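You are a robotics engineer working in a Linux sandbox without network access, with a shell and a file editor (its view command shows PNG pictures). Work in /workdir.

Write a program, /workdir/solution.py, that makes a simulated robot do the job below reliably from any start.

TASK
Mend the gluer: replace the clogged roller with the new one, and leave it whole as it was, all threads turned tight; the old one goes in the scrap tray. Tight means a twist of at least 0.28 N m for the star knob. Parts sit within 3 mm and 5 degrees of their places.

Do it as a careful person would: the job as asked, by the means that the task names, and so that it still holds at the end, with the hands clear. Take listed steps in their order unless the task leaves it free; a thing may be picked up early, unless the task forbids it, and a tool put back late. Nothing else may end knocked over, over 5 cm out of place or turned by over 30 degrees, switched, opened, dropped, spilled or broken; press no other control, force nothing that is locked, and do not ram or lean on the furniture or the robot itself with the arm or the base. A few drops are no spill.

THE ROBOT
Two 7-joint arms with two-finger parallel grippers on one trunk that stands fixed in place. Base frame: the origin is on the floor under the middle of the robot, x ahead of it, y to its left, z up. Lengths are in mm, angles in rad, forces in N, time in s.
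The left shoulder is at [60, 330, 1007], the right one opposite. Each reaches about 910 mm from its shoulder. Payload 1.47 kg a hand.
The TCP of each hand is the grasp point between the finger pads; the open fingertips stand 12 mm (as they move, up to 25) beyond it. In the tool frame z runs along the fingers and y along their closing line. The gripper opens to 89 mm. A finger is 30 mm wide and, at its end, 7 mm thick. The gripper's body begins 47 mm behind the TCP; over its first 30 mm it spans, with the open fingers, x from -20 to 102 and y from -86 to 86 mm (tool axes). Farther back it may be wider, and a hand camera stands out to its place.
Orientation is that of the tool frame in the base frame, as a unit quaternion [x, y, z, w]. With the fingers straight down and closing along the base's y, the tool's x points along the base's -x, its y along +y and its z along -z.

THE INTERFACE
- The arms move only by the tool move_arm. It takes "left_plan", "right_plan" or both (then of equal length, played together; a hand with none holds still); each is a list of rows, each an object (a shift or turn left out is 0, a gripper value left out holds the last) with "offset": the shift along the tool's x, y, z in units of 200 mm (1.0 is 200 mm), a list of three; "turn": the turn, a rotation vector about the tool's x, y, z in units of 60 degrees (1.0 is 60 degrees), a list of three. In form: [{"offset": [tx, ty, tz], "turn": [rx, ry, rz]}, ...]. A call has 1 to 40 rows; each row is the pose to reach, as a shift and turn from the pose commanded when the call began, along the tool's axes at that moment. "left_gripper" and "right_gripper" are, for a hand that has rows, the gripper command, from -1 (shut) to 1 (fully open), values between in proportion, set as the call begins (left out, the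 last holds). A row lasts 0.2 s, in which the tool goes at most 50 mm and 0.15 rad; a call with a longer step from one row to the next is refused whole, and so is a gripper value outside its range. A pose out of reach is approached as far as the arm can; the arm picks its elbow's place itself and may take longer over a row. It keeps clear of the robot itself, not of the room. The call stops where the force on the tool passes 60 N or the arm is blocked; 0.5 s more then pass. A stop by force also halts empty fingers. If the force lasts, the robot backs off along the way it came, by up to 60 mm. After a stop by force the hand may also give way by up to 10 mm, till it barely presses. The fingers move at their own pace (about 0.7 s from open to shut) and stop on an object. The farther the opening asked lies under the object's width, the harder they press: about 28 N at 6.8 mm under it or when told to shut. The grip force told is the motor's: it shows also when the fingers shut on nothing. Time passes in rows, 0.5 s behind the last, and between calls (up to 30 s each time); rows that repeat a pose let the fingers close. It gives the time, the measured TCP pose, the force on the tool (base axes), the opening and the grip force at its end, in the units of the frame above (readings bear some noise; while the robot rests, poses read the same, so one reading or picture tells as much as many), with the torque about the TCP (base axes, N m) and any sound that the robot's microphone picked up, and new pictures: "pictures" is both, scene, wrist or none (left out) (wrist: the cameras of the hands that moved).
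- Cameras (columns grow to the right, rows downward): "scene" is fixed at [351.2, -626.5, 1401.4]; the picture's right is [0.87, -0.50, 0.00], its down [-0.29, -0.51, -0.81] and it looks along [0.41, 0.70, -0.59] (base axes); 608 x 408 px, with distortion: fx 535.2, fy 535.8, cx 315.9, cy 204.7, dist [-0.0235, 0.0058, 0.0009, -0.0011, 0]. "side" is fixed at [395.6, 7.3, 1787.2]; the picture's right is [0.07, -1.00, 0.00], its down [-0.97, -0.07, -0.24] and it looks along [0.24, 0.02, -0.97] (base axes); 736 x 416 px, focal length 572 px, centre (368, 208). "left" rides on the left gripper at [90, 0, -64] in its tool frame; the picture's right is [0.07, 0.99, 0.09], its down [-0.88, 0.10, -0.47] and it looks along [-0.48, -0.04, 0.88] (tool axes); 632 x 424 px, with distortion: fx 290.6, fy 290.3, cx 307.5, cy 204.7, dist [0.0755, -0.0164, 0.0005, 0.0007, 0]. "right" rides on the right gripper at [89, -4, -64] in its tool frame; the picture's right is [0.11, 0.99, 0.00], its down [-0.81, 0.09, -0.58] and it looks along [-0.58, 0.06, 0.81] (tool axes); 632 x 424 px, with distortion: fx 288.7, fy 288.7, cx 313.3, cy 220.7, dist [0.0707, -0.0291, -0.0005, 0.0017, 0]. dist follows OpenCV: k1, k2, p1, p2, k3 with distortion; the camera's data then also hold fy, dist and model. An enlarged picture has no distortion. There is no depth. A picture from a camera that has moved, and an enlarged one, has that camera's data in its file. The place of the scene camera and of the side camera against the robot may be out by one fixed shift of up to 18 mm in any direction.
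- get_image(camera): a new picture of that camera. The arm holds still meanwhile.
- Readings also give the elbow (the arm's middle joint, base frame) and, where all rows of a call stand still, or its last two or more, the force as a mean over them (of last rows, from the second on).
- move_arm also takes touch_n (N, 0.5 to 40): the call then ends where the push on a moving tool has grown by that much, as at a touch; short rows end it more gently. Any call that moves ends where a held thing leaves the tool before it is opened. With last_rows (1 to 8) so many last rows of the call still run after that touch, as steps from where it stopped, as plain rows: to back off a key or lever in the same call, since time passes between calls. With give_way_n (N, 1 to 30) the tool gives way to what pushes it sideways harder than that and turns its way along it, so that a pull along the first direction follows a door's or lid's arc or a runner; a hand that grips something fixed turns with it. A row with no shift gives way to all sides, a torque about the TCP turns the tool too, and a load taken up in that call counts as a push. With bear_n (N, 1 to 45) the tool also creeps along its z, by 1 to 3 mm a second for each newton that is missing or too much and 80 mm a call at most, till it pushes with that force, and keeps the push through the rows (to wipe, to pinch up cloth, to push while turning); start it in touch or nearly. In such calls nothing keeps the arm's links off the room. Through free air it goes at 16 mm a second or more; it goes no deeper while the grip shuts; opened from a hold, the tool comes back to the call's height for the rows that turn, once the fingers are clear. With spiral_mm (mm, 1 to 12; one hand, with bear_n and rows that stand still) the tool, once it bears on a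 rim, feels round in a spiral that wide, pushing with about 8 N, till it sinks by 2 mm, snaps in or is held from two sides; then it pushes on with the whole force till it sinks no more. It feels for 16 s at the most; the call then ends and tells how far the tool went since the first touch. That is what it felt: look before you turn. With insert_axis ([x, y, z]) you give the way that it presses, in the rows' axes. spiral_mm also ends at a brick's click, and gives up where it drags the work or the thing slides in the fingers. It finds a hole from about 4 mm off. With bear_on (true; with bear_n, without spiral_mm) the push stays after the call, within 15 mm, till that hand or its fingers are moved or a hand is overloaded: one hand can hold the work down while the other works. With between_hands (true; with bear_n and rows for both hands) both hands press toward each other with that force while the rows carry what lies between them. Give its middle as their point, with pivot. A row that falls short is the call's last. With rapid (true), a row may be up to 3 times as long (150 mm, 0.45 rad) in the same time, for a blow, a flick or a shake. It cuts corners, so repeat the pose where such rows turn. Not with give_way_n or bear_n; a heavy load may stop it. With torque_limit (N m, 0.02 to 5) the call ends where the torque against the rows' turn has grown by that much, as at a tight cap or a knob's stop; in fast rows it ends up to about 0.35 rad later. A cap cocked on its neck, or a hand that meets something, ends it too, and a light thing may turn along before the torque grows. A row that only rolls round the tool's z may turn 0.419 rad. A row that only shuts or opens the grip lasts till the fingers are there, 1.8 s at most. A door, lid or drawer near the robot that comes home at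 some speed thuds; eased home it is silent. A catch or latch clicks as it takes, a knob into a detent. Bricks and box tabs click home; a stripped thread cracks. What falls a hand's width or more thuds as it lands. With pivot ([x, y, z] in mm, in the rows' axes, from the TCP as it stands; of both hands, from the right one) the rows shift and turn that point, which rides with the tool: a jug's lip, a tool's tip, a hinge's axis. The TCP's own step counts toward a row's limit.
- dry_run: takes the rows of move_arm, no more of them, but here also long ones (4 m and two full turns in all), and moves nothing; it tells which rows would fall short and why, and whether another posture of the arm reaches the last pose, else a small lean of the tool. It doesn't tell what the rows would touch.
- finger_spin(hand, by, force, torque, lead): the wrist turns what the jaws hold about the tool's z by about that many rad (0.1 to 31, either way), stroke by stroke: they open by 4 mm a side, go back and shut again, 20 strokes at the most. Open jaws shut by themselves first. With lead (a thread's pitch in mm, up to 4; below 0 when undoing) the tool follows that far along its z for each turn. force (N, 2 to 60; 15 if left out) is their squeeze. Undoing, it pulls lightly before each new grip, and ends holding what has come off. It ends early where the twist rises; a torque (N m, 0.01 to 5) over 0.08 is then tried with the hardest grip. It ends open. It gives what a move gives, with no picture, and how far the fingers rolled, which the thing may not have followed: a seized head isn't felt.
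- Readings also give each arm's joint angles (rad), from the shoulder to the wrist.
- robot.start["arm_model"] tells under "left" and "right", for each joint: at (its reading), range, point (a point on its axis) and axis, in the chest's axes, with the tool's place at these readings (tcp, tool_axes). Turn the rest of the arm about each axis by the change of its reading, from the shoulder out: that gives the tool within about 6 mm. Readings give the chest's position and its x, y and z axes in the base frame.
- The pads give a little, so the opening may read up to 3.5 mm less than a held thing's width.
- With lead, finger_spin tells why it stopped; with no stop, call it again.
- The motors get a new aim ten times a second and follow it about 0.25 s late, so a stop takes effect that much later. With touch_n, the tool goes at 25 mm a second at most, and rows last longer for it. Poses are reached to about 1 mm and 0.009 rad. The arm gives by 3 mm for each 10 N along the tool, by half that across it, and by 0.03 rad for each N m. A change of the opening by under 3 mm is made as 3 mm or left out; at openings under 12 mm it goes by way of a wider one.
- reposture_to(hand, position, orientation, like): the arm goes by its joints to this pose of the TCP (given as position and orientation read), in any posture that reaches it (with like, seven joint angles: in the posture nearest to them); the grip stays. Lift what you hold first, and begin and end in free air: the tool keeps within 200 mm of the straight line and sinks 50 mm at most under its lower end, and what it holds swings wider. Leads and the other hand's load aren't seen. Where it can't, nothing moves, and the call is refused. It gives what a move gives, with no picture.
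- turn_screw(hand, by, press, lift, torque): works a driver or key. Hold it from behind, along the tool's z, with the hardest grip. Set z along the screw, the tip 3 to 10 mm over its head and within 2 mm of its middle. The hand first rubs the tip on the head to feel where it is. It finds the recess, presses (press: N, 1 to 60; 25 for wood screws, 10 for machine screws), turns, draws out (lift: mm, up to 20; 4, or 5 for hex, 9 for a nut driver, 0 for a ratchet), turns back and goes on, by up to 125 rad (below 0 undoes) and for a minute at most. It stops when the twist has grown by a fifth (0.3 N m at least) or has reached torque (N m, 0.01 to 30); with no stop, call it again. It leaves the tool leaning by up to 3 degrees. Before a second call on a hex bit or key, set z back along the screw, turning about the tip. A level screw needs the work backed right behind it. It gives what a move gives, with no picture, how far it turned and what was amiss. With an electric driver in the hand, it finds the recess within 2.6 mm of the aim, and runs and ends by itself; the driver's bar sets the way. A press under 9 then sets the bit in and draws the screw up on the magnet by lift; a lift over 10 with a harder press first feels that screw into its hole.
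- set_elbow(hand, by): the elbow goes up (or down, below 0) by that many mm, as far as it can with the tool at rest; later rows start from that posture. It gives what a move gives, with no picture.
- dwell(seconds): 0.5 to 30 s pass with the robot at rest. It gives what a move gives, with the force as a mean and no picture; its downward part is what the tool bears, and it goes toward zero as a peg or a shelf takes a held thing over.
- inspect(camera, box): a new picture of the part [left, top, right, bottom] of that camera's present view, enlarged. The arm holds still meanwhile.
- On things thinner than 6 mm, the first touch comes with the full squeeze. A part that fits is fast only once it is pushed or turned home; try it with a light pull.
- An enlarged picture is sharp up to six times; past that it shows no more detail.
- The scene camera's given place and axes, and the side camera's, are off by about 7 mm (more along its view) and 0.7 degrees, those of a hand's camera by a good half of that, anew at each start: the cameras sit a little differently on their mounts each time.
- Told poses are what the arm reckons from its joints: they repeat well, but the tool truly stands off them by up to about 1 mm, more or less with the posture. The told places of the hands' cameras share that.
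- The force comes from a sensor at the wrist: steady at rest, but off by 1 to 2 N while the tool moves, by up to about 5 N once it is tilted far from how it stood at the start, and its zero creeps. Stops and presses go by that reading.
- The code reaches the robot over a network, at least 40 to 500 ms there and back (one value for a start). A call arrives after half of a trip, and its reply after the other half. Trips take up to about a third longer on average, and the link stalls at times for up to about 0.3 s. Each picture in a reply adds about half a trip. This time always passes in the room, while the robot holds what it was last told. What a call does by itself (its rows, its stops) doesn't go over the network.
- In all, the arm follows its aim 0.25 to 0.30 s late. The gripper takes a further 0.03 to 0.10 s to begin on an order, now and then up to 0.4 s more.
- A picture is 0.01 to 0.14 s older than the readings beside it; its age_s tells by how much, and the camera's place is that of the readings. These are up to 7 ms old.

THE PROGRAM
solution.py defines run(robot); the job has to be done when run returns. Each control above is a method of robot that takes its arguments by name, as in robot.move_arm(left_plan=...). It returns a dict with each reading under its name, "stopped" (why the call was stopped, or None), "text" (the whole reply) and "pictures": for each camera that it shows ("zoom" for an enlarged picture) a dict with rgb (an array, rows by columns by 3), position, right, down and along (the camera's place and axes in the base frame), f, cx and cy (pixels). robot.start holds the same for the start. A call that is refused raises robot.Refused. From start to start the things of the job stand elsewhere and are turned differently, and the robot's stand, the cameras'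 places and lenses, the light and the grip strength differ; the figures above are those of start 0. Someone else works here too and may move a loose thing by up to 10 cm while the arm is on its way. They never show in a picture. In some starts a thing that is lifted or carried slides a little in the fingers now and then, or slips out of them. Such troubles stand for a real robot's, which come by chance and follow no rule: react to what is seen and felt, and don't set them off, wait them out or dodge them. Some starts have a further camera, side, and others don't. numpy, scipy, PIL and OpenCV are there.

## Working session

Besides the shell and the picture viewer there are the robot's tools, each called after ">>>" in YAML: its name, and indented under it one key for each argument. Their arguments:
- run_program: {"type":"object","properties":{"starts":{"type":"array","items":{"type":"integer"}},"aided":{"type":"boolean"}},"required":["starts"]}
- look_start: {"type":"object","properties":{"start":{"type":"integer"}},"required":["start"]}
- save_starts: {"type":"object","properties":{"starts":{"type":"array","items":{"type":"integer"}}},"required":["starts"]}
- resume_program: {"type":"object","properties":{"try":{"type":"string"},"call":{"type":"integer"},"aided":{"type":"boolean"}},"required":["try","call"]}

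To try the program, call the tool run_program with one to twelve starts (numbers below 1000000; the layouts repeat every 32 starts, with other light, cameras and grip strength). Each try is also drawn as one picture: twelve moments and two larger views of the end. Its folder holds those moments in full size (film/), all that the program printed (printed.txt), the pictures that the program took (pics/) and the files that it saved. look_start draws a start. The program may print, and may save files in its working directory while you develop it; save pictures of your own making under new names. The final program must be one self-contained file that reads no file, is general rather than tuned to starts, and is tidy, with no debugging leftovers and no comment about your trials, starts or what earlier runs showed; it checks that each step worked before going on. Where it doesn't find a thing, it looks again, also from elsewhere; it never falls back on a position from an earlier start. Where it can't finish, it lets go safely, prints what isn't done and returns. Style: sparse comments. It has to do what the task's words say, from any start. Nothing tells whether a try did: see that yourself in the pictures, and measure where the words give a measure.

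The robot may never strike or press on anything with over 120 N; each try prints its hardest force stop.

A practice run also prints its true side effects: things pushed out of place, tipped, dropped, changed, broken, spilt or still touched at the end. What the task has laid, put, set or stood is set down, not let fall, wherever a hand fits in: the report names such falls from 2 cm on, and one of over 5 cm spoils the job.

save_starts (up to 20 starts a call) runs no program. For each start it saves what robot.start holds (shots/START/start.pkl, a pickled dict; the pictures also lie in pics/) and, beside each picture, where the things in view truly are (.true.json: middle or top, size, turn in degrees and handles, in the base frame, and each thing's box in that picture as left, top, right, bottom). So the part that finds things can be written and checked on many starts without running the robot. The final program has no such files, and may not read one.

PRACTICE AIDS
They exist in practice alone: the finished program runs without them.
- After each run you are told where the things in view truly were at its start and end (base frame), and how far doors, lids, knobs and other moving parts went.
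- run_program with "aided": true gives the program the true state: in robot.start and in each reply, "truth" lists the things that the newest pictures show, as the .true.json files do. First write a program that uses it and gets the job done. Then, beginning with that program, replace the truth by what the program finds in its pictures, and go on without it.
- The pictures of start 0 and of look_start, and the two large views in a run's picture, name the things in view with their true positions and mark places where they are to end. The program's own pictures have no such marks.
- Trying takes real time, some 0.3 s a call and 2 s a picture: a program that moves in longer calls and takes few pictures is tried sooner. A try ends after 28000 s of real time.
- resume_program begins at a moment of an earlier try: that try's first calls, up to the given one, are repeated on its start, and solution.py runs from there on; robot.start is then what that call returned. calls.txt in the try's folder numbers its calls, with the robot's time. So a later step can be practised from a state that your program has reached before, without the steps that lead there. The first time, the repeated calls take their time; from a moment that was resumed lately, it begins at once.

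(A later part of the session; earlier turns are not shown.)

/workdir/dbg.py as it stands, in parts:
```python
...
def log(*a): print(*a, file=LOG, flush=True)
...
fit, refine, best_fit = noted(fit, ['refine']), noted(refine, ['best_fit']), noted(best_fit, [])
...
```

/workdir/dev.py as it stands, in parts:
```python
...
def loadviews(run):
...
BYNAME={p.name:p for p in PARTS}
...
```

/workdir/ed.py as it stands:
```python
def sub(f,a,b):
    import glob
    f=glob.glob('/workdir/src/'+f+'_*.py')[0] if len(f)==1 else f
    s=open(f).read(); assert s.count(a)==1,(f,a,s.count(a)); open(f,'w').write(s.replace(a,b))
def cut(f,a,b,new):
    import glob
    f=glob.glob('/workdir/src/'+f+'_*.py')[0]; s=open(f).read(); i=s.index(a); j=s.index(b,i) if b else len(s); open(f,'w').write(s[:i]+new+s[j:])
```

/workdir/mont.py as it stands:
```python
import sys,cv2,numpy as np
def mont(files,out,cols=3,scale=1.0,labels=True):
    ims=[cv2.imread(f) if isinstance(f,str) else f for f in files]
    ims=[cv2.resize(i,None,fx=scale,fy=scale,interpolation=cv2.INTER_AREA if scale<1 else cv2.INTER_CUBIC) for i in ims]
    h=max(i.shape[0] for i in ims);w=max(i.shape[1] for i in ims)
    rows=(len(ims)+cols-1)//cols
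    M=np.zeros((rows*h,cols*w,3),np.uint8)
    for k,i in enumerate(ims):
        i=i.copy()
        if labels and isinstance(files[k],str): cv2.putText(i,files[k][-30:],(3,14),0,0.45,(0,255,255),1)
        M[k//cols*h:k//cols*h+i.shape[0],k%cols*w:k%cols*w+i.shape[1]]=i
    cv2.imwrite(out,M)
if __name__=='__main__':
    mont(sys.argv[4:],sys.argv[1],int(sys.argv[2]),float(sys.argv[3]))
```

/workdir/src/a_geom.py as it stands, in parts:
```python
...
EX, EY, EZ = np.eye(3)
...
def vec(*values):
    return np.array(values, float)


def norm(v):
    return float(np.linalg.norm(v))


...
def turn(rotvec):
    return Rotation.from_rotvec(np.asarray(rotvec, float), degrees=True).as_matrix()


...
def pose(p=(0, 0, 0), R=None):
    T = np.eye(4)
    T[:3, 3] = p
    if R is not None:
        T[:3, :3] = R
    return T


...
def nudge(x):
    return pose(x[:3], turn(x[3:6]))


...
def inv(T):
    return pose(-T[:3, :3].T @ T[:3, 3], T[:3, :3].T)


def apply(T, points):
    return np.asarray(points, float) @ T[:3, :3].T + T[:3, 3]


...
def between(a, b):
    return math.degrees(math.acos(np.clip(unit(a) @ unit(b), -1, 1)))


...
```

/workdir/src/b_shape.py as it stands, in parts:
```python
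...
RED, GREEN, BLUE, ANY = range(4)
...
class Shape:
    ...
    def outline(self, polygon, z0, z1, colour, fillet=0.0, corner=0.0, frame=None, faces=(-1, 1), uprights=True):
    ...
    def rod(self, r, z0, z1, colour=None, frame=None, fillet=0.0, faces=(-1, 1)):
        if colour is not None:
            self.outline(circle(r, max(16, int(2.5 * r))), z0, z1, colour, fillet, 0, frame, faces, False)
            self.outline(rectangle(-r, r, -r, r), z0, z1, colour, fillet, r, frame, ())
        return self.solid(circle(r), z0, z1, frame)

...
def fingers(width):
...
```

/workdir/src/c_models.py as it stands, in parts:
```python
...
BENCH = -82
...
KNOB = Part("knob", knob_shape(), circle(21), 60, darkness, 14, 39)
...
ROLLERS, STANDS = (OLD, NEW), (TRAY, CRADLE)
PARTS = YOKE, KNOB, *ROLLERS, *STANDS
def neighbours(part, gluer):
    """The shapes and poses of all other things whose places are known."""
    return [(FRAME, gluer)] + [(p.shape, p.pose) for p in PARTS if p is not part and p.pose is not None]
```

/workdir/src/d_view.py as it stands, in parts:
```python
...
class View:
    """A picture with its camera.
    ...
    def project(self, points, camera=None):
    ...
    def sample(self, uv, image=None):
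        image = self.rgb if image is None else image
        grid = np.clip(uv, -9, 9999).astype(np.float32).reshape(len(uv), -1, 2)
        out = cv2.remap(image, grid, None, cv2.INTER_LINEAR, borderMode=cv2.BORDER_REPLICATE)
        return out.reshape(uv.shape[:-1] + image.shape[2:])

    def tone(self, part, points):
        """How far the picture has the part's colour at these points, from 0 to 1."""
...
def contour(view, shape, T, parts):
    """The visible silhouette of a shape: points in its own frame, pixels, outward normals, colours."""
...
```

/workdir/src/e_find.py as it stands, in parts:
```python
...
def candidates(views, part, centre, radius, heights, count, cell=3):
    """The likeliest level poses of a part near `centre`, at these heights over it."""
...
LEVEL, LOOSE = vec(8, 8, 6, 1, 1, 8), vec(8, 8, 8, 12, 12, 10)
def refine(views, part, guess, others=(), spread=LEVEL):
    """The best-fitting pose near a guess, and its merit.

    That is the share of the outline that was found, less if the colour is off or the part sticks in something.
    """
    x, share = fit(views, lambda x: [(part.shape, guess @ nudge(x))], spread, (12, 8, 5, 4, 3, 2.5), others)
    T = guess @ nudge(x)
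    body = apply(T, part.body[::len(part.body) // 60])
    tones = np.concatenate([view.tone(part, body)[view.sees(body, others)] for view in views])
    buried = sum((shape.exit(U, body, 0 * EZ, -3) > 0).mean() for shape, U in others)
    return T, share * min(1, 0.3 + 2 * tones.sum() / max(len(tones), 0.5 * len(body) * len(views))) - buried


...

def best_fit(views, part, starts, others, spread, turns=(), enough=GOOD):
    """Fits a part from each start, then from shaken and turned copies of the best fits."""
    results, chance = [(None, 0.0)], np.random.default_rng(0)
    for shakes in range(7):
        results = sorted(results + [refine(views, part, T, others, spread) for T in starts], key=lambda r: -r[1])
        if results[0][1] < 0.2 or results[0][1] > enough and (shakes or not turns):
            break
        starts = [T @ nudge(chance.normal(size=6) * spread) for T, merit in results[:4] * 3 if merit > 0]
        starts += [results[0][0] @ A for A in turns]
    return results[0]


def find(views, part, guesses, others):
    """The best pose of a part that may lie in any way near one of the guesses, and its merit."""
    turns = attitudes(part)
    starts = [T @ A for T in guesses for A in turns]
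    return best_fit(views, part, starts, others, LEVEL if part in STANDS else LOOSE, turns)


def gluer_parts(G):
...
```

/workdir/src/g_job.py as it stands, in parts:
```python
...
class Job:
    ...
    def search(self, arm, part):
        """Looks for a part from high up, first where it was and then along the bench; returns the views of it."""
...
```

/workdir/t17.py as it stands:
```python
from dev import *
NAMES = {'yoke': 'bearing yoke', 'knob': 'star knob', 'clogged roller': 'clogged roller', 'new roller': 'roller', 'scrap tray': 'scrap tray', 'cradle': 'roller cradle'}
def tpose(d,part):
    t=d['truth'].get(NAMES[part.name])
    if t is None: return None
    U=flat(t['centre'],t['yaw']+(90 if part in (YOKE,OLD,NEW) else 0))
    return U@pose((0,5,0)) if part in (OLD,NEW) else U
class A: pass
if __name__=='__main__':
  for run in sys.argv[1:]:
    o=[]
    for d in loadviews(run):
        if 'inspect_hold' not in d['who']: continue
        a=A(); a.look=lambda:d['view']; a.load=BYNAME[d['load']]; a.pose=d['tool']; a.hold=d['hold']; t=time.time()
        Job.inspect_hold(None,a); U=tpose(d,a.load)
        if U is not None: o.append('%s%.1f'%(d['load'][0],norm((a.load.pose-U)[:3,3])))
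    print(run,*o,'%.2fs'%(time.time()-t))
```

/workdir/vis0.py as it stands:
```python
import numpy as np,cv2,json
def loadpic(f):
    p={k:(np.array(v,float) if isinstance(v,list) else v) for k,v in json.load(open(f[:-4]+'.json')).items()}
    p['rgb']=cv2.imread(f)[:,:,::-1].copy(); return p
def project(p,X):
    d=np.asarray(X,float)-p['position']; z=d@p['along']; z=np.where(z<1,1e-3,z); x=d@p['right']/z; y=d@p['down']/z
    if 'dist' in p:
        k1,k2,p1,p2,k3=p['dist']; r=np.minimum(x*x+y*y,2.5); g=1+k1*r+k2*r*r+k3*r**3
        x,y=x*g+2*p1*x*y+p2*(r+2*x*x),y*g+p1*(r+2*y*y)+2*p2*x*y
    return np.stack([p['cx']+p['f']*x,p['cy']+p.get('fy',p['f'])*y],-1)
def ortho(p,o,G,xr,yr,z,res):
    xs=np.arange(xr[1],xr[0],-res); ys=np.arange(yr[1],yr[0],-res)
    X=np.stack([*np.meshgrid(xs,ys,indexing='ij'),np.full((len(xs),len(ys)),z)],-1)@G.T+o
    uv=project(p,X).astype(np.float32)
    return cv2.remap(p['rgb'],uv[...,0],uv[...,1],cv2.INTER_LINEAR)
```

>>> run_program:
  starts: [25,26,27,28,29,8,22,18,2,3,4,5]
  aided: true

```text
start 25: the program ran to its end; ended at 1396 s after 518 calls; force stops 0; side effects: none; picture: runs/029_start25/film.png
truly, at the start (base frame, mm): roller middle [794.0, -59.0, 759.0], turned 48.0 degrees; bearing yoke middle [645.0, 171.0, 813.0], turned -86.0 degrees; star knob middle [687.0, 174.0, 837.0], turned 145.0 degrees; clogged roller middle [625.0, 165.0, 797.0], turned -86.0 degrees; cem scrap top [727.0, 444.0, 735.0], turned -74.0 degrees
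truly, at the end (base frame, mm): roller middle [625.0, 165.0, 797.0], turned -86.0 degrees; bearing yoke middle [646.0, 171.0, 813.0], turned -87.0 degrees; star knob middle [687.0, 174.0, 835.0], turned 90.0 degrees; clogged roller middle [742.0, 423.0, 756.0], turned -69.0 degrees; cem scrap top [738.0, 427.0, 735.0], turned -69.0 degrees; scrap tray middle [738.0, 427.0, 749.0], turned -69.0 degrees
The knob slipped out of the fingers.
The yoke slipped out of the fingers.
The knob slipped out of the fingers.
The knob is tight at 0.44 N m.
The gluer is mended.

start 26: the program ran to its end; ended at 658 s after 275 calls; force stops 0; side effects: none; picture: runs/029_start26/film.png
truly, at the start (base frame, mm): roller middle [757.0, -237.0, 772.0], turned 118.0 degrees; bearing yoke middle [661.0, -7.0, 826.0], turned -96.0 degrees; star knob middle [702.0, -12.0, 848.0], turned -96.0 degrees; clogged roller middle [639.0, -10.0, 810.0], turned -96.0 degrees; cem scrap top [682.0, 280.0, 748.0], turned -100.0 degrees
truly, at the end (base frame, mm): roller middle [757.0, -237.0, 772.0], turned 118.0 degrees; bearing yoke middle [603.0, -394.0, 752.0], turned -134.0 degrees; star knob middle [605.0, -243.0, 758.0], turned -90.0 degrees; clogged roller middle [764.0, 226.0, 764.0], turned 30.0 degrees; cem scrap top [704.0, 431.0, 748.0], turned -101.0 degrees; scrap tray middle [704.0, 431.0, 761.0], turned -101.0 degrees; roller cradle middle [744.0, -257.0, 762.0], turned -129.0 degrees
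The clogged roller slipped out of the fingers.
Stopped: the clogged roller could not be laid in the tray. Not done: scrap the clogged roller, fit the new roller, put the yoke back, turn the knob tight, check the gluer.

start 27: the program ran to its end; ended at 1060 s after 398 calls; force stops 0; side effects: none; picture: runs/029_start27/film.png
truly, at the start (base frame, mm): roller middle [597.0, -79.0, 776.0], turned 13.0 degrees; bearing yoke middle [603.0, 185.0, 830.0], turned -85.0 degrees; star knob middle [645.0, 188.0, 853.0], turned -117.0 degrees; clogged roller middle [582.0, 178.0, 814.0], turned -85.0 degrees; cem scrap top [686.0, 448.0, 752.0], turned -81.0 degrees; roller cradle middle [613.0, -83.0, 766.0], turned -67.0 degrees; scrap tray middle [686.0, 448.0, 766.0], turned -81.0 degrees
truly, at the end (base frame, mm): roller middle [583.0, 178.0, 814.0], turned -85.0 degrees; bearing yoke middle [604.0, 186.0, 830.0], turned -85.0 degrees; star knob middle [645.0, 188.0, 852.0], turned 91.0 degrees; clogged roller middle [688.0, 444.0, 773.0], turned -80.0 degrees; cem scrap top [686.0, 447.0, 752.0], turned -81.0 degrees; scrap tray middle [686.0, 447.0, 766.0], turned -81.0 degrees
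The knob slipped out of the fingers.
The new roller slipped out of the fingers.
The yoke slipped out of the fingers.
The knob is tight at 0.46 N m.
The gluer is mended.

start 28: the program ran to its end; ended at 1353 s after 541 calls; force stops 0; side effects: none; picture: runs/029_start28/film.png
truly, at the start (base frame, mm): roller middle [542.0, -363.0, 781.0], turned -86.0 degrees; bearing yoke middle [634.0, -104.0, 831.0], turned -96.0 degrees; star knob middle [676.0, -108.0, 853.0], turned -96.0 degrees; clogged roller middle [613.0, -107.0, 815.0], turned -96.0 degrees; cem scrap top [636.0, 184.0, 753.0], turned -103.0 degrees; roller cradle middle [543.0, -363.0, 767.0], turned -86.0 degrees; scrap tray middle [636.0, 184.0, 766.0], turned -103.0 degrees
truly, at the end (base frame, mm): roller middle [612.0, -107.0, 815.0], turned -96.0 degrees; bearing yoke middle [635.0, -104.0, 831.0], turned -96.0 degrees; star knob middle [676.0, -108.0, 853.0], turned -60.0 degrees; clogged roller middle [635.0, 179.0, 773.0], turned -103.0 degrees; cem scrap top [636.0, 184.0, 753.0], turned -103.0 degrees; roller cradle middle [543.0, -363.0, 767.0], turned -86.0 degrees; scrap tray middle [636.0, 184.0, 766.0], turned -103.0 degrees
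The knob slipped out of the fingers.
The clogged roller slipped out of the fingers.
The new roller slipped out of the fingers.
The yoke slipped out of the fingers.
The knob slipped out of the fingers.
The knob is tight at 0.49 N m.
The gluer is mended.

start 29: the program ran to its end; ended at 1654 s after 555 calls; force stops 0; side effects: none; picture: runs/029_start29/film.png
truly, at the start (base frame, mm): roller middle [757.0, -62.0, 758.0], turned -161.0 degrees; bearing yoke middle [635.0, 186.0, 812.0], turned -83.0 degrees; star knob middle [676.0, 191.0, 835.0], turned 107.0 degrees; clogged roller middle [614.0, 179.0, 796.0], turned -83.0 degrees; cem scrap top [574.0, 460.0, 734.0], turned -76.0 degrees; scrap tray middle [574.0, 460.0, 748.0], turned -76.0 degrees
truly, at the end (base frame, mm): roller middle [614.0, 179.0, 796.0], turned -84.0 degrees; bearing yoke middle [635.0, 186.0, 812.0], turned -83.0 degrees; star knob middle [676.0, 191.0, 834.0], turned -159.0 degrees; clogged roller middle [575.0, 456.0, 754.0], turned -76.0 degrees; cem scrap top [574.0, 460.0, 734.0], turned -76.0 degrees; scrap tray middle [574.0, 460.0, 748.0], turned -76.0 degrees
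The clogged roller slipped out of the fingers.
The new roller slipped out of the fingers.
The new roller slipped out of the fingers.
The new roller slipped out of the fingers.
The knob is tight at 0.55 N m.
The gluer is mended.

start 8: the program ran to its end; ended at 1052 s after 439 calls; force stops 0; side effects: none; picture: runs/029_start8/film.png
truly, at the start (base frame, mm): roller middle [699.0, -88.0, 759.0], turned -47.0 degrees; bearing yoke middle [605.0, 138.0, 813.0], turned -87.0 degrees; star knob middle [647.0, 140.0, 836.0], turned -11.0 degrees; clogged roller middle [585.0, 132.0, 797.0], turned -87.0 degrees; cem scrap top [669.0, 358.0, 735.0], turned -102.0 degrees; scrap tray middle [669.0, 358.0, 748.0], turned -102.0 degrees
truly, at the end (base frame, mm): roller middle [585.0, 131.0, 797.0], turned -87.0 degrees; bearing yoke middle [606.0, 138.0, 813.0], turned -87.0 degrees; star knob middle [647.0, 140.0, 835.0], turned -39.0 degrees; clogged roller middle [663.0, 350.0, 755.0], turned -109.0 degrees; cem scrap top [664.0, 355.0, 735.0], turned -109.0 degrees; scrap tray middle [664.0, 355.0, 748.0], turned -109.0 degrees
The yoke slipped out of the fingers.
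The clogged roller slipped out of the fingers.
The yoke slipped out of the fingers.
The knob slipped out of the fingers.
The knob is tight at 0.44 N m.
The gluer is mended.

start 22: the program ran to its end; ended at 1103 s after 381 calls; force stops 0; side effects: none; picture: runs/029_start22/film.png
truly, at the start (base frame, mm): roller middle [588.0, -465.0, 758.0], turned 23.0 degrees; bearing yoke middle [642.0, -83.0, 812.0], turned -95.0 degrees; star knob middle [684.0, -86.0, 834.0], turned -95.0 degrees; clogged roller middle [621.0, -86.0, 796.0], turned -95.0 degrees; cem scrap top [663.0, 174.0, 734.0], turned -76.0 degrees; roller cradle middle [593.0, -446.0, 748.0], turned -83.0 degrees
truly, at the end (base frame, mm): roller middle [588.0, -464.0, 758.0], turned 22.0 degrees; bearing yoke middle [731.0, -359.0, 738.0], turned 90.0 degrees; star knob middle [739.0, -480.0, 744.0], turned -75.0 degrees; clogged roller middle [665.0, 168.0, 754.0], turned -75.0 degrees; cem scrap top [663.0, 174.0, 734.0], turned -76.0 degrees; roller cradle middle [578.0, -442.0, 748.0], turned -68.0 degrees; scrap tray middle [663.0, 174.0, 748.0], turned -76.0 degrees
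The clogged roller slipped out of the fingers.
Stopped: the new roller could not be taken. Not done: fit the new roller, put the yoke back, turn the knob tight, check the gluer.

start 18: the program ran to its end; ended at 1159 s after 430 calls; force stops 0; side effects: none; picture: runs/029_start18/film.png
truly, at the start (base frame, mm): roller middle [776.0, -325.0, 762.0], turned -126.0 degrees; bearing yoke middle [660.0, -10.0, 815.0], turned -94.0 degrees; star knob middle [702.0, -14.0, 838.0], turned -121.0 degrees; clogged roller middle [639.0, -14.0, 799.0], turned -94.0 degrees; cem scrap top [762.0, 236.0, 737.0], turned -132.0 degrees; roller cradle middle [770.0, -334.0, 751.0], turned -81.0 degrees
truly, at the end (base frame, mm): roller middle [638.0, -13.0, 799.0], turned -94.0 degrees; bearing yoke middle [661.0, -10.0, 815.0], turned -94.0 degrees; star knob middle [702.0, -14.0, 837.0], turned -113.0 degrees; clogged roller middle [764.0, 239.0, 758.0], turned -132.0 degrees; cem scrap top [766.0, 244.0, 737.0], turned -132.0 degrees; roller cradle middle [769.0, -334.0, 751.0], turned -80.0 degrees; scrap tray middle [766.0, 244.0, 751.0], turned -132.0 degrees
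The clogged roller slipped out of the fingers.
The new roller slipped out of the fingers.
The yoke slipped out of the fingers.
The knob is tight at 0.49 N m.
The gluer is mended.

start 2: the program ran to its end; ended at 1249 s after 349 calls; force stops 0; side effects: none; picture: runs/029_start2/film.png
truly, at the start (base frame, mm): roller middle [702.0, -299.0, 769.0], turned -137.0 degrees; bearing yoke middle [655.0, 69.0, 823.0], turned -88.0 degrees; star knob middle [697.0, 71.0, 845.0], turned -88.0 degrees; clogged roller middle [635.0, 64.0, 807.0], turned -88.0 degrees; cem scrap top [662.0, 371.0, 745.0], turned -94.0 degrees; roller cradle middle [709.0, -292.0, 759.0], turned -36.0 degrees
truly, at the end (base frame, mm): roller middle [702.0, -299.0, 769.0], turned -137.0 degrees; bearing yoke middle [656.0, 69.0, 823.0], turned -88.0 degrees; star knob middle [664.0, 90.0, 834.0], turned -88.0 degrees; clogged roller middle [634.0, 64.0, 807.0], turned -88.0 degrees; cem scrap top [662.0, 371.0, 745.0], turned -94.0 degrees; scrap tray middle [662.0, 371.0, 759.0], turned -94.0 degrees; roller cradle middle [709.0, -292.0, 759.0], turned -36.0 degrees
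The knob slipped out of the fingers.
Stopped: the knob is not in sight. Not done: take the knob off, take the yoke off, scrap the clogged roller, fit the new roller, put the yoke back, turn the knob tight, check the gluer.

start 3: the program ran to its end; ended at 1213 s after 489 calls; force stops 0; side effects: none; picture: runs/029_start3/film.png
truly, at the start (base frame, mm): roller middle [744.0, -255.0, 768.0], turned -138.0 degrees; bearing yoke middle [652.0, -1.0, 818.0], turned -86.0 degrees; star knob middle [694.0, 2.0, 841.0], turned -175.0 degrees; clogged roller middle [631.0, -7.0, 802.0], turned -86.0 degrees; cem scrap top [635.0, 266.0, 740.0], turned -121.0 degrees
truly, at the end (base frame, mm): roller middle [632.0, -8.0, 802.0], turned -87.0 degrees; bearing yoke middle [651.0, -2.0, 818.0], turned -86.0 degrees; star knob middle [694.0, 2.0, 840.0], turned -46.0 degrees; clogged roller middle [624.0, 276.0, 760.0], turned -125.0 degrees; cem scrap top [629.0, 282.0, 740.0], turned -126.0 degrees; scrap tray middle [629.0, 282.0, 753.0], turned -126.0 degrees; roller cradle middle [745.0, -256.0, 754.0], turned -138.0 degrees
The yoke slipped out of the fingers.
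The new roller slipped out of the fingers.
The yoke slipped out of the fingers.
The knob slipped out of the fingers.
The knob is tight at 0.48 N m.
The gluer is mended.

start 4: the program ran to its end; ended at 1914 s after 689 calls; force stops 0; side effects: none; picture: runs/029_start4/film.png
truly, at the start (base frame, mm): roller middle [742.0, -137.0, 768.0], turned -60.0 degrees; bearing yoke middle [620.0, 174.0, 818.0], turned -84.0 degrees; star knob middle [662.0, 179.0, 840.0], turned -84.0 degrees; clogged roller middle [600.0, 167.0, 802.0], turned -84.0 degrees; cem scrap top [600.0, 486.0, 740.0], turned -91.0 degrees; scrap tray middle [600.0, 486.0, 754.0], turned -91.0 degrees
truly, at the end (base frame, mm): roller middle [600.0, 167.0, 802.0], turned -84.0 degrees; bearing yoke middle [621.0, 174.0, 818.0], turned -84.0 degrees; star knob middle [662.0, 179.0, 840.0], turned 29.0 degrees; clogged roller middle [600.0, 478.0, 761.0], turned -90.0 degrees; cem scrap top [596.0, 480.0, 740.0], turned -89.0 degrees; scrap tray middle [596.0, 480.0, 754.0], turned -89.0 degrees
The knob slipped out of the fingers.
The yoke slipped out of the fingers.
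The new roller slipped out of the fingers.
The yoke slipped out of the fingers.
The knob slipped out of the fingers.
The knob is tight at 0.58 N m.
The gluer is mended.

start 5: the program ran to its end; ended at 1321 s after 486 calls; force stops 0; side effects: none; picture: runs/029_start5/film.png
truly, at the start (base frame, mm): roller middle [760.0, -207.0, 771.0], turned 48.0 degrees; bearing yoke middle [647.0, 83.0, 825.0], turned -87.0 degrees; star knob middle [689.0, 86.0, 847.0], turned 11.0 degrees; clogged roller middle [627.0, 77.0, 809.0], turned -87.0 degrees; cem scrap top [741.0, 303.0, 747.0], turned -62.0 degrees
truly, at the end (base frame, mm): roller middle [627.0, 77.0, 809.0], turned -87.0 degrees; bearing yoke middle [648.0, 84.0, 825.0], turned -87.0 degrees; star knob middle [689.0, 86.0, 847.0], turned -103.0 degrees; clogged roller middle [742.0, 299.0, 767.0], turned -62.0 degrees; cem scrap top [741.0, 303.0, 747.0], turned -62.0 degrees; scrap tray middle [741.0, 303.0, 760.0], turned -62.0 degrees
The knob slipped out of the fingers.
The yoke slipped out of the fingers.
The new roller slipped out of the fingers.
The yoke slipped out of the fingers.
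The knob is tight at 0.48 N m.
The gluer is mended.
```

```bash
cd /workdir && sed -i 's/X:-turn_knob|pick .\* True/X:-turn_knob|pick .* True|follow/' E; X='turn_knob|pick .* True|insp old' ./E 029_start26 '===== scrap' | head -30; echo; X='spot new True|follow tray' ./E 029_start22 '===== fit_new' | head -12; grep -E 'shut<close_on|lower<pick' runs/029_start22/log.txt | tail -22 | sed -E 's/ q( -?[0-9.]+){7}//; s/  +/ /g' | cut -c1-100 | head -8; python3 - <<'E'
from dev import *
ims=[]
V=loadviews('029_start2'); ds=[d for d in V if 'knob_off' in d['who'] and 'ring' in d['who']][:4]
for d in ds:
    c=vec(664,90,834); u=d['view'].project(c); ims.append(cv2.resize(cv2.getRectSubPix(d['bgr'],(180,180),tuple(u)),(360,360),interpolation=cv2.INTER_CUBIC))
print([d['n'] for d in ds], d['truth'].get('star knob'))
mont(ims,'v/a.png',4,1)
E
```

```text
 ===== scrap_old_roller after call 166
  grasp old [0., 0., 12]), 'rel 0 lean 0 aside 0 clash 1 strain -0')
172  spot old True yaw -6.2 tilt 0.2 ERR [0.3 -0.3 0.6] -0.2 (tilt 0) [0.66]
177  INJECT drop old [-15 163 3.9]
182 453 l lower<insp<lay_in_tray [-10 289 4.1] r85 l0 s553 w 40 f [0.7 0.3 0.6] tq 0.05 0.02 -0.01 TOUCH
192  follow tray yaw 79 tilt 0.0 ERR [-1.4 -8.3 1.7] 0.7 (tilt 0) [0.78]
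208  search old yaw -6.1 tilt 28 ERR [-0. -1.3 2.9] -0.1 (tilt 31) G [-9.5 325 -33] [0.78]
208  grasp old [0., 6., 11]), 'rel 28 lean 0 aside 0 clash 0 strain 0')
210  spot old True yaw -6.3 tilt 29 ERR [0.2 -1.4 3.2] -0.3 (tilt 31) [0.66]
216  spot tray True yaw 79 tilt 0.0 ERR [-5.3 -24 0.2] 0.4 (tilt 0) [0.96]
222  spot tray True yaw 79 tilt 0.0 ERR [-5.1 -24 0.3] 0.4 (tilt 0) [0.95]
228  spot tray True yaw 79 tilt 0.0 ERR [-5.3 -24 0.2] 0.4 (tilt 0) [0.96]
234  spot tray True yaw 79 tilt 0.0 ERR [-5.3 -24 0.2] 0.4 (tilt 0) [0.95]
240  spot tray True yaw 79 tilt 0.0 ERR [-5.3 -24 0.2] 0.4 (tilt 0) [0.95]
246  spot tray True yaw 79 tilt 0.0 ERR [-5.2 -24 0.6] 0.4 (tilt 0) [0.96]
250  place old None
250  place old None
257  place old None
257  place old None
257  place old None
257  place old None
263  place old [75, 240, -61]), (35.0))
275 calls 275 pictures 63 sim 658 real 833

 ===== fit_new_roller after call 216
  grasp new [-10, 10, 12]), 'rel 0 lean 0 aside -10 clash 2 strain -0')
223 571 r lower<pick<fetch [-32 -400 -25] r320 l0 s462 w 56 f [0.3 -0.2 0.3] tq 0.03 0.02 0.00 TOUCH
224  grasp new [-10, 10, 12]), 'rel 0 lean 0 aside 10 clash 2 strain 3')
231 592 r lower<pick<fetch [-31 -401 -25] r141 l0 s465 w 56 f [0. -0.2 0.] tq 0.04 -0.01 0.00 TOUCH
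241  follow cradle yaw -83 tilt 0.0 ERR [0.1 0.7 -13] -0.4 (tilt 0) [0.68] cpu 11.3
241  search new yaw 113 tilt 0.0 ERR [0.3 0.5 1.4] 0.3 (tilt 15) G [-27 -387 -53] [0.68, 0.82] cpu 18.1
241  grasp new [-4.1, 20, 13]), 'rel 4 lean 4 aside -5 clash 1 strain 3')
245 643 r lower<pick<fetch [-42 -400 -38] r320 l4 s443 w 56 f [0.1 -0.6 0.6] tq 0.01 -0.04 0.00 TOUCH
249  grasp new [-4.1, 20, 13]), 'rel 4 lean 4 aside 5 clash 1 strain 7')
260  grasp new [-8.1, -10, 14]), 'rel 8 lean 8 aside -10 clash 6 strain 8') cpu 11.3
267 713 r lower<pick<fetch [-16 -387 -24] r323 l8 s457 w 56 f [0. -0.2 0.] tq 0.03 -0.01 0.00 TOUCH
201 508.6 l shut<close_on<pick [-21.1 1.5 -4.3] r303 l1 s625 w 41.2 f [-0.1 -0.4 1.3] tq 0.25 0.03 0
223 571.1 r lower<pick<fetch [ -32.2 -400.5 -25.1] r320 l0 s462 w 56.8 f [ 0.3 -0.2 0.3] tq 0.03 0.0
231 592.0 r lower<pick<fetch [ -31.9 -401.1 -25.7] r141 l0 s465 w 56.8 f [ 0. -0.2 0. ] tq 0.04 -0.0
245 643.3 r lower<pick<fetch [ -42.6 -400.6 -38.8] r320 l4 s443 w 56.8 f [ 0.1 -0.6 0.6] tq 0.01 -0.
247 650.5 r shut<close_on<pick [ -42.2 -399.8 -37.7] r321 l4 s444 w 51.6 f [ 0.5 -0.3 2.4] tq 0.12 0
256 677.1 r lower<pick<fetch [ -42.4 -400.8 -41.4] r141 l4 s442 w 58.8 f [ 0.1 -0.2 -0.2] tq 0.03 0.
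258 684.4 r shut<close_on<pick [ -42. -400.2 -40.9] r141 l4 s442 w 51.2 f [-0.3 0. 2.4] tq 0.20 -0.0
267 713.4 r lower<pick<fetch [ -16.1 -387.4 -24.3] r323 l8 s457 w 56.0 f [ 0. -0.2 0. ] tq 0.03 -0.0
[149, 151, 153, 155] {'name': 'star knob', 'centre': [664.0, 90.0, 834.0], 'size': [44.0, 39.0, 28.0], 'yaw': -88.0, 'tilt': 49, 'foot_top_z': [810.0, 858.0]}
```

View /workdir/v/a.png

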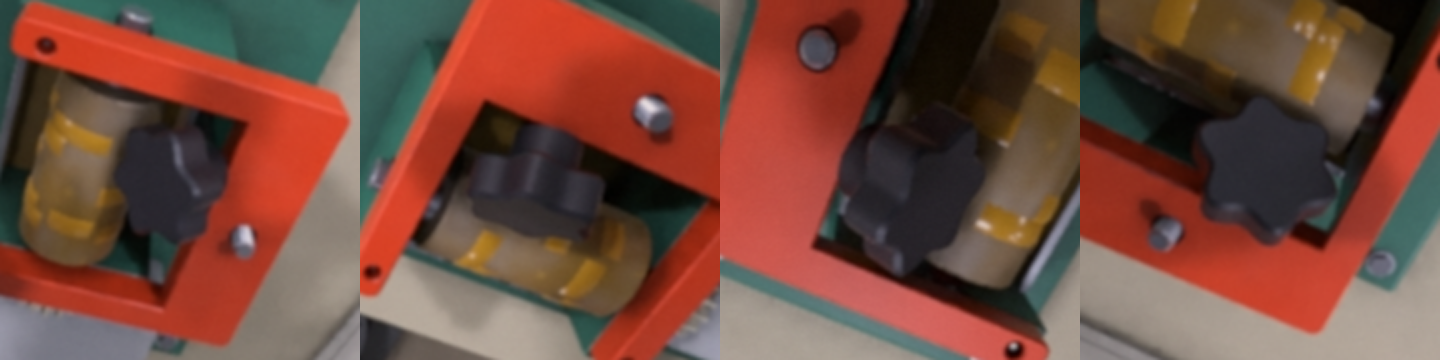

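```bash
cd /workdir && cat > t30.py <<'E'
from t17 import *
V=[d for d in loadviews('029_start2') if 'knob_off' in d['who'] or 'identify' in d['who']]; G=V[0]['G']
print([(d['n'],apply(inv(G),d['tool'][:3,3]).round().tolist()) for d in V[:24:2]])
for p in PARTS: p.pose=V[2]['poses'].get(p.name)
views=[d['view'] for d in V if 148<d['n']<156]
part=KNOB; c=vec(664,90,834); print(apply(inv(G),c)); others=neighbours(part,G)
g=candidates(views,part,apply(G,(41,0,BENCH)),290,range(10,111,20),30)
for T in g[:6]:
    U,m=find(views,part,[T],others); print((inv(G)@T)[:3,3],None if U is None else ((inv(G)@U)[:3,3],between(U[:3,2],EZ)),m)
U,m=find(views,part,[pose(c)],others); print((inv(G)@U)[:3,3],between(U[:3,2],EZ),m,fit(views,lambda x:[(part.shape,U@nudge(x))],LOOSE,(3,2.5),others)[1])
body=apply(U,part.body); print([v.tone(part,body).mean() for v in views],[v.sample(v.project(body)).mean(0) for v in views],np.exp(views[0].ground))
E
OMP_NUM_THREADS=1 python3 t30.py
```

```text
[(149, [-3.0, 68.0, 139.0]), (153, [-4.0, 68.0, 138.0]), (157, [145.0, -88.0, 86.0]), (161, [146.0, -88.0, 86.0]), (165, [165.0, 4.0, 85.0]), (169, [165.0, 5.0, 85.0]), (173, [169.0, 187.0, 85.0]), (177, [169.0, 187.0, 85.0]), (181, [-35.0, -157.0, 135.0]), (185, [-33.0, -157.0, 134.0]), (189, [141.0, -86.0, 85.0]), (193, [141.0, -85.0, 85.0])]
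[ 9.76 20.08 11.24]
[ 6.58 25.91  8.  ] (array([ 9.2 , 35.42, -3.95]), 42.448876839135394) 0.31230336148368937
[260.11 152.19 -32.  ] (array([273.08, 155.57, -43.78]), 82.8609338729827) 0.6527777777777778
[229.61 138.24 -12.  ] (array([253.04, 148.21, -30.06]), 81.02654080184159) 0.5625
[204.77  28.03   8.  ] (array([206.77,  28.72,   0.3 ]), 42.904340855701264) 0.5084745762711864
[231.23  12.11 -12.  ] (array([231.52,  11.54, -11.55]), 88.34955672717999) 0.5423728813559322
[260.7   -3.92 -32.  ] (array([253.85,   3.41, -28.71]), 93.96969259713336) 0.5238095238095238
[ 9.31 20.68 10.86] 47.93606696760899 0.6840277777777778 0.6563573883161512
[np.float32(0.99830925), np.float32(0.96863574), np.float32(0.99893695), np.float32(0.9987655)] [array([49.83, 46.14, 54.28], dtype=float32), array([49.39, 44.35, 49.21], dtype=float32), array([40.74, 36.85, 42.13], dtype=float32), array([45.02, 43.07, 50.02], dtype=float32)] [1.07 0.93]
```

```bash
cd /workdir && cat > mkset.py <<'E'
# collects ring views after slips: set.pkl
from t17 import *
import re
out=[]
for run in sorted(glob.glob('runs/0[2-9][0-9]_*')):
    if run<'runs/024' or not glob.glob(run+'/views.pkl'): continue
    V=None; n=0
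    for l in open(run+'/log.txt'):
        m=re.match(r' *(\d+) ',l)
        if m: n=int(m[1])
        m=re.search(r'INJECT drop (.*) \[',l)
        if not m: continue
        V=V or loadviews(run[5:]); part=BYNAME[m[1]]; ds=[]
        for d in V:
            if d['n']>n:
                if not d['who'].startswith('ring'): break
                ds.append(d)
        ds=ds[:4]; t=next((d['truth'].get(NAMES[part.name]) for d in ds if NAMES[part.name] in d['truth']),None)
        if len(ds)==4 and t and t['centre'][2]>700:
            for d in ds: d['view'].rgb=d['view'].rgb.astype(np.uint8)
            out.append(dict(run=run[5:],n=n,part=part.name,t=t,G=ds[0]['G'],poses=ds[0]['poses'],views=[{**d['view'].__dict__,'masks':(d['w'],d['tool'])} for d in ds]))
pickle.dump(out,open('set.pkl','wb')); print(len(out))
E
cat > t31.py <<'E'
from t17 import *
from multiprocessing import Pool
cv2.setNumThreads(1)
def mkv(d):
    v=View.__new__(View); v.__dict__.update(d); v.rgb=d['rgb'].astype(np.float32); v.masks=[(fingers(d['masks'][0]),d['masks'][1])]; v.tones={}; return v
def test(i):
    x=X[i]; part=BYNAME[x['part']]; G=x['G']; views=[mkv(d) for d in x['views']]; c=vec(*x['t']['centre']); t=time.process_time()
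    for p in PARTS: p.pose=x['poses'].get(p.name)
    others=neighbours(part,G); y=apply(inv(G),part.pose[:3,3])[1]
    g=[T for T in candidates(views,part,apply(G,(20,y,BENCH)),290,range(10,111,20),30) if -145<(inv(G)@T)[0,3]<200]
    k=[j for j,U in enumerate(g) if norm(U[:3,3]-c)<35]
    if not k: return '%s:%d noseed'%(x['run'],x['n']),0,0,0,0
    T,m=find(views,part,[g[j] for j in k[:1]],others); e=99 if T is None else norm(apply(T,(0,-5*(part in ROLLERS),0))-c); t=time.process_time()-t
    U,f=find(views,part,[U for U in g if norm(U[:3,3]-c)>60][:2],others)
    if U is not None and norm(U[:3,3]-c)<15: f=0
    return '%s:%d tilt %d seed %d m%.2f e%.0f false %.2f'%(x['run'],x['n'],x['t']['tilt'],k[0],m,e,f),m,e<5,f,t
X=[x for x in pickle.load(open('set.pkl','rb')) if x['part'][0] in sys.argv[1]]
with Pool(2) as P: R=P.map(test,range(len(X)),1)
for s,m,ok,f,t in R:
    if not ok or m<.74 or f>m-.1: print(s)
print(len(R),'ok',sum(r[2] for r in R),'merit %.2f false %.2f time %.1f'%tuple(np.mean([r[k] for r in R]) for k in (1,3,4)))
E
python3 mkset.py; OMP_NUM_THREADS=1 python3 t31.py k
```

```text
101
026_start5:145 tilt 180 seed 0 m0.78 e5 false 0.64
027_start18:132 tilt 135 seed 0 m0.73 e0 false 0.53
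027_start23:145 tilt 55 seed 0 m0.60 e11 false 0.31
029_start2:144 tilt 49 seed 0 m0.28 e29 false 0.62
029_start5:143 tilt 31 seed 0 m0.38 e12 false 0.61
35 ok 31 merit 0.83 false 0.46 time 5.6
```

```bash
cd /workdir && python3 - <<'E'
from ed import sub, cut
sub('e', "    x, share = fit(views, lambda x: [(part.shape, guess @ nudge(x))], spread, (12, 8, 5, 4, 3, 2.5), others)", """    reaches = (7, 6, 5, 4, 3, 2.5) if part is KNOB else (12, 8, 5, 4, 3, 2.5)
    x, share = fit(views, lambda x: [(part.shape, guess @ nudge(x))], spread, reaches, others)""")
E
OMP_NUM_THREADS=1 python3 t31.py k
python3 - <<'E'
from ed import sub, cut
sub('b', "RED, GREEN, BLUE, ANY = range(4)", "RED, GREEN, BLUE, ANY, DARK = range(5)")
sub('c', "outline(star, -0.5, 13.7, ANY, 2).rod(17, 0, 13.5).rod(11, -14, 0, ANY, faces=(-1,))", "outline(star, -0.5, 13.7, DARK, 2).rod(17, 0, 13.5).rod(11, -14, 0, DARK, faces=(-1,))")
sub('d', "[0, 0, 0]], float)", "[0, 0, 0], [0, 0, 0]], float)")
sub('d', "np.where((colours == ANY)[:, None]", "np.where((colours >= ANY)[:, None]")
sub('d', "    steps = steps[2:-2]\n", """    if DARK in colours:
        strength *= np.clip(2 * view.sample(line[:, :-4] - normal[:, None], view.tones_of(KNOB)), 0, 1)
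    steps = steps[2:-2]
""")
cut('d', "    def tone(self", "def contour(", '''    def tones_of(self, part):
        """How far each pixel has the part's colour, from 0 to 1."""
        if part not in self.tones:
            rgb = cv2.GaussianBlur(self.rgb, (0, 0), 1) + 4
            light = np.median(rgb[rgb[..., 1] >= np.median(rgb[..., 1])], axis=0)
            if self.ground is not None:
                light[[0, 2]] = light[1] * np.exp(self.ground)
            self.tones[part] = np.clip(part.tone(*np.moveaxis(rgb / light, -1, 0)), 0, 1).astype(np.float32)
        return self.tones[part]

    def tone(self, part, points):
        return self.sample(self.project(points), self.tones_of(part))


''')
E
OMP_NUM_THREADS=1 python3 t31.py k
```

```text
026_start5:145 tilt 180 seed 0 m0.78 e5 false 0.67
027_start18:132 tilt 135 seed 0 m0.41 e11 false 0.65
029_start2:144 tilt 49 seed 0 m0.28 e23 false 0.61
029_start5:143 tilt 31 seed 0 m0.38 e12 false 0.71
35 ok 31 merit 0.82 false 0.45 time 5.6
026_start5:145 tilt 180 seed 0 m0.78 e5 false 0.49
027_start18:132 tilt 135 seed 0 m0.72 e0 false 0.49
027_start23:145 tilt 55 seed 0 m0.58 e11 false 0.28
029_start2:144 tilt 49 seed 0 m0.27 e12 false 0.59
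029_start5:143 tilt 31 seed 0 m0.33 e12 false 0.75
35 ok 31 merit 0.82 false 0.41 time 5.6
```

```bash
cd /workdir && cp -r src /tmp/src_a && python3 - <<'E'
from ed import sub, cut
sub('e', "def best_fit(", '''def tumbled(views, part, guess):
    """Poses near a guess, turned any way, that keep the part's edges within its colour in all views."""
    chance, points = np.random.default_rng(0), part.shape.edges[::3, :3]
    places = guess[:3, 3] + chance.normal(size=(300, 3)) * 6
    turns, scores = Rotation.random(300, chance).as_matrix(), np.zeros(300)
    for size in np.geomspace(1, 0.15, 50):
        p = places + chance.normal(size=(300, 3)) * 4 * size
        R = turn(chance.normal(size=(300, 3)) * 20 * size) @ turns
        score = sum(view.tone(part, p[:, None] + points @ R.transpose(0, 2, 1)).mean(1) for view in views)
        better = score > scores
        places[better], turns[better], scores[better] = p[better], R[better], score[better]
    return [pose(places[k], turns[k]) for k in np.argsort(-scores)[:60:3]]


def best_fit(''')
sub('e', "    starts = [T @ A for T in guesses for A in turns]\n", "    starts = [T @ A for T in guesses for A in turns]\n    if part is KNOB:\n        starts = [U for T in guesses for U in tumbled(views, part, T)]\n")
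E
OMP_NUM_THREADS=1 python3 t31.py k
```

```text
026_start2:144 tilt 90 seed 0 m0.17 e20 false 0.34
026_start5:145 tilt 180 seed 0 m0.78 e5 false 0.79
027_start18:132 tilt 135 seed 0 m0.72 e0 false 0.53
029_start2:144 tilt 49 seed 0 m0.66 e1 false 0.63
35 ok 33 merit 0.83 false 0.43 time 5.3
```

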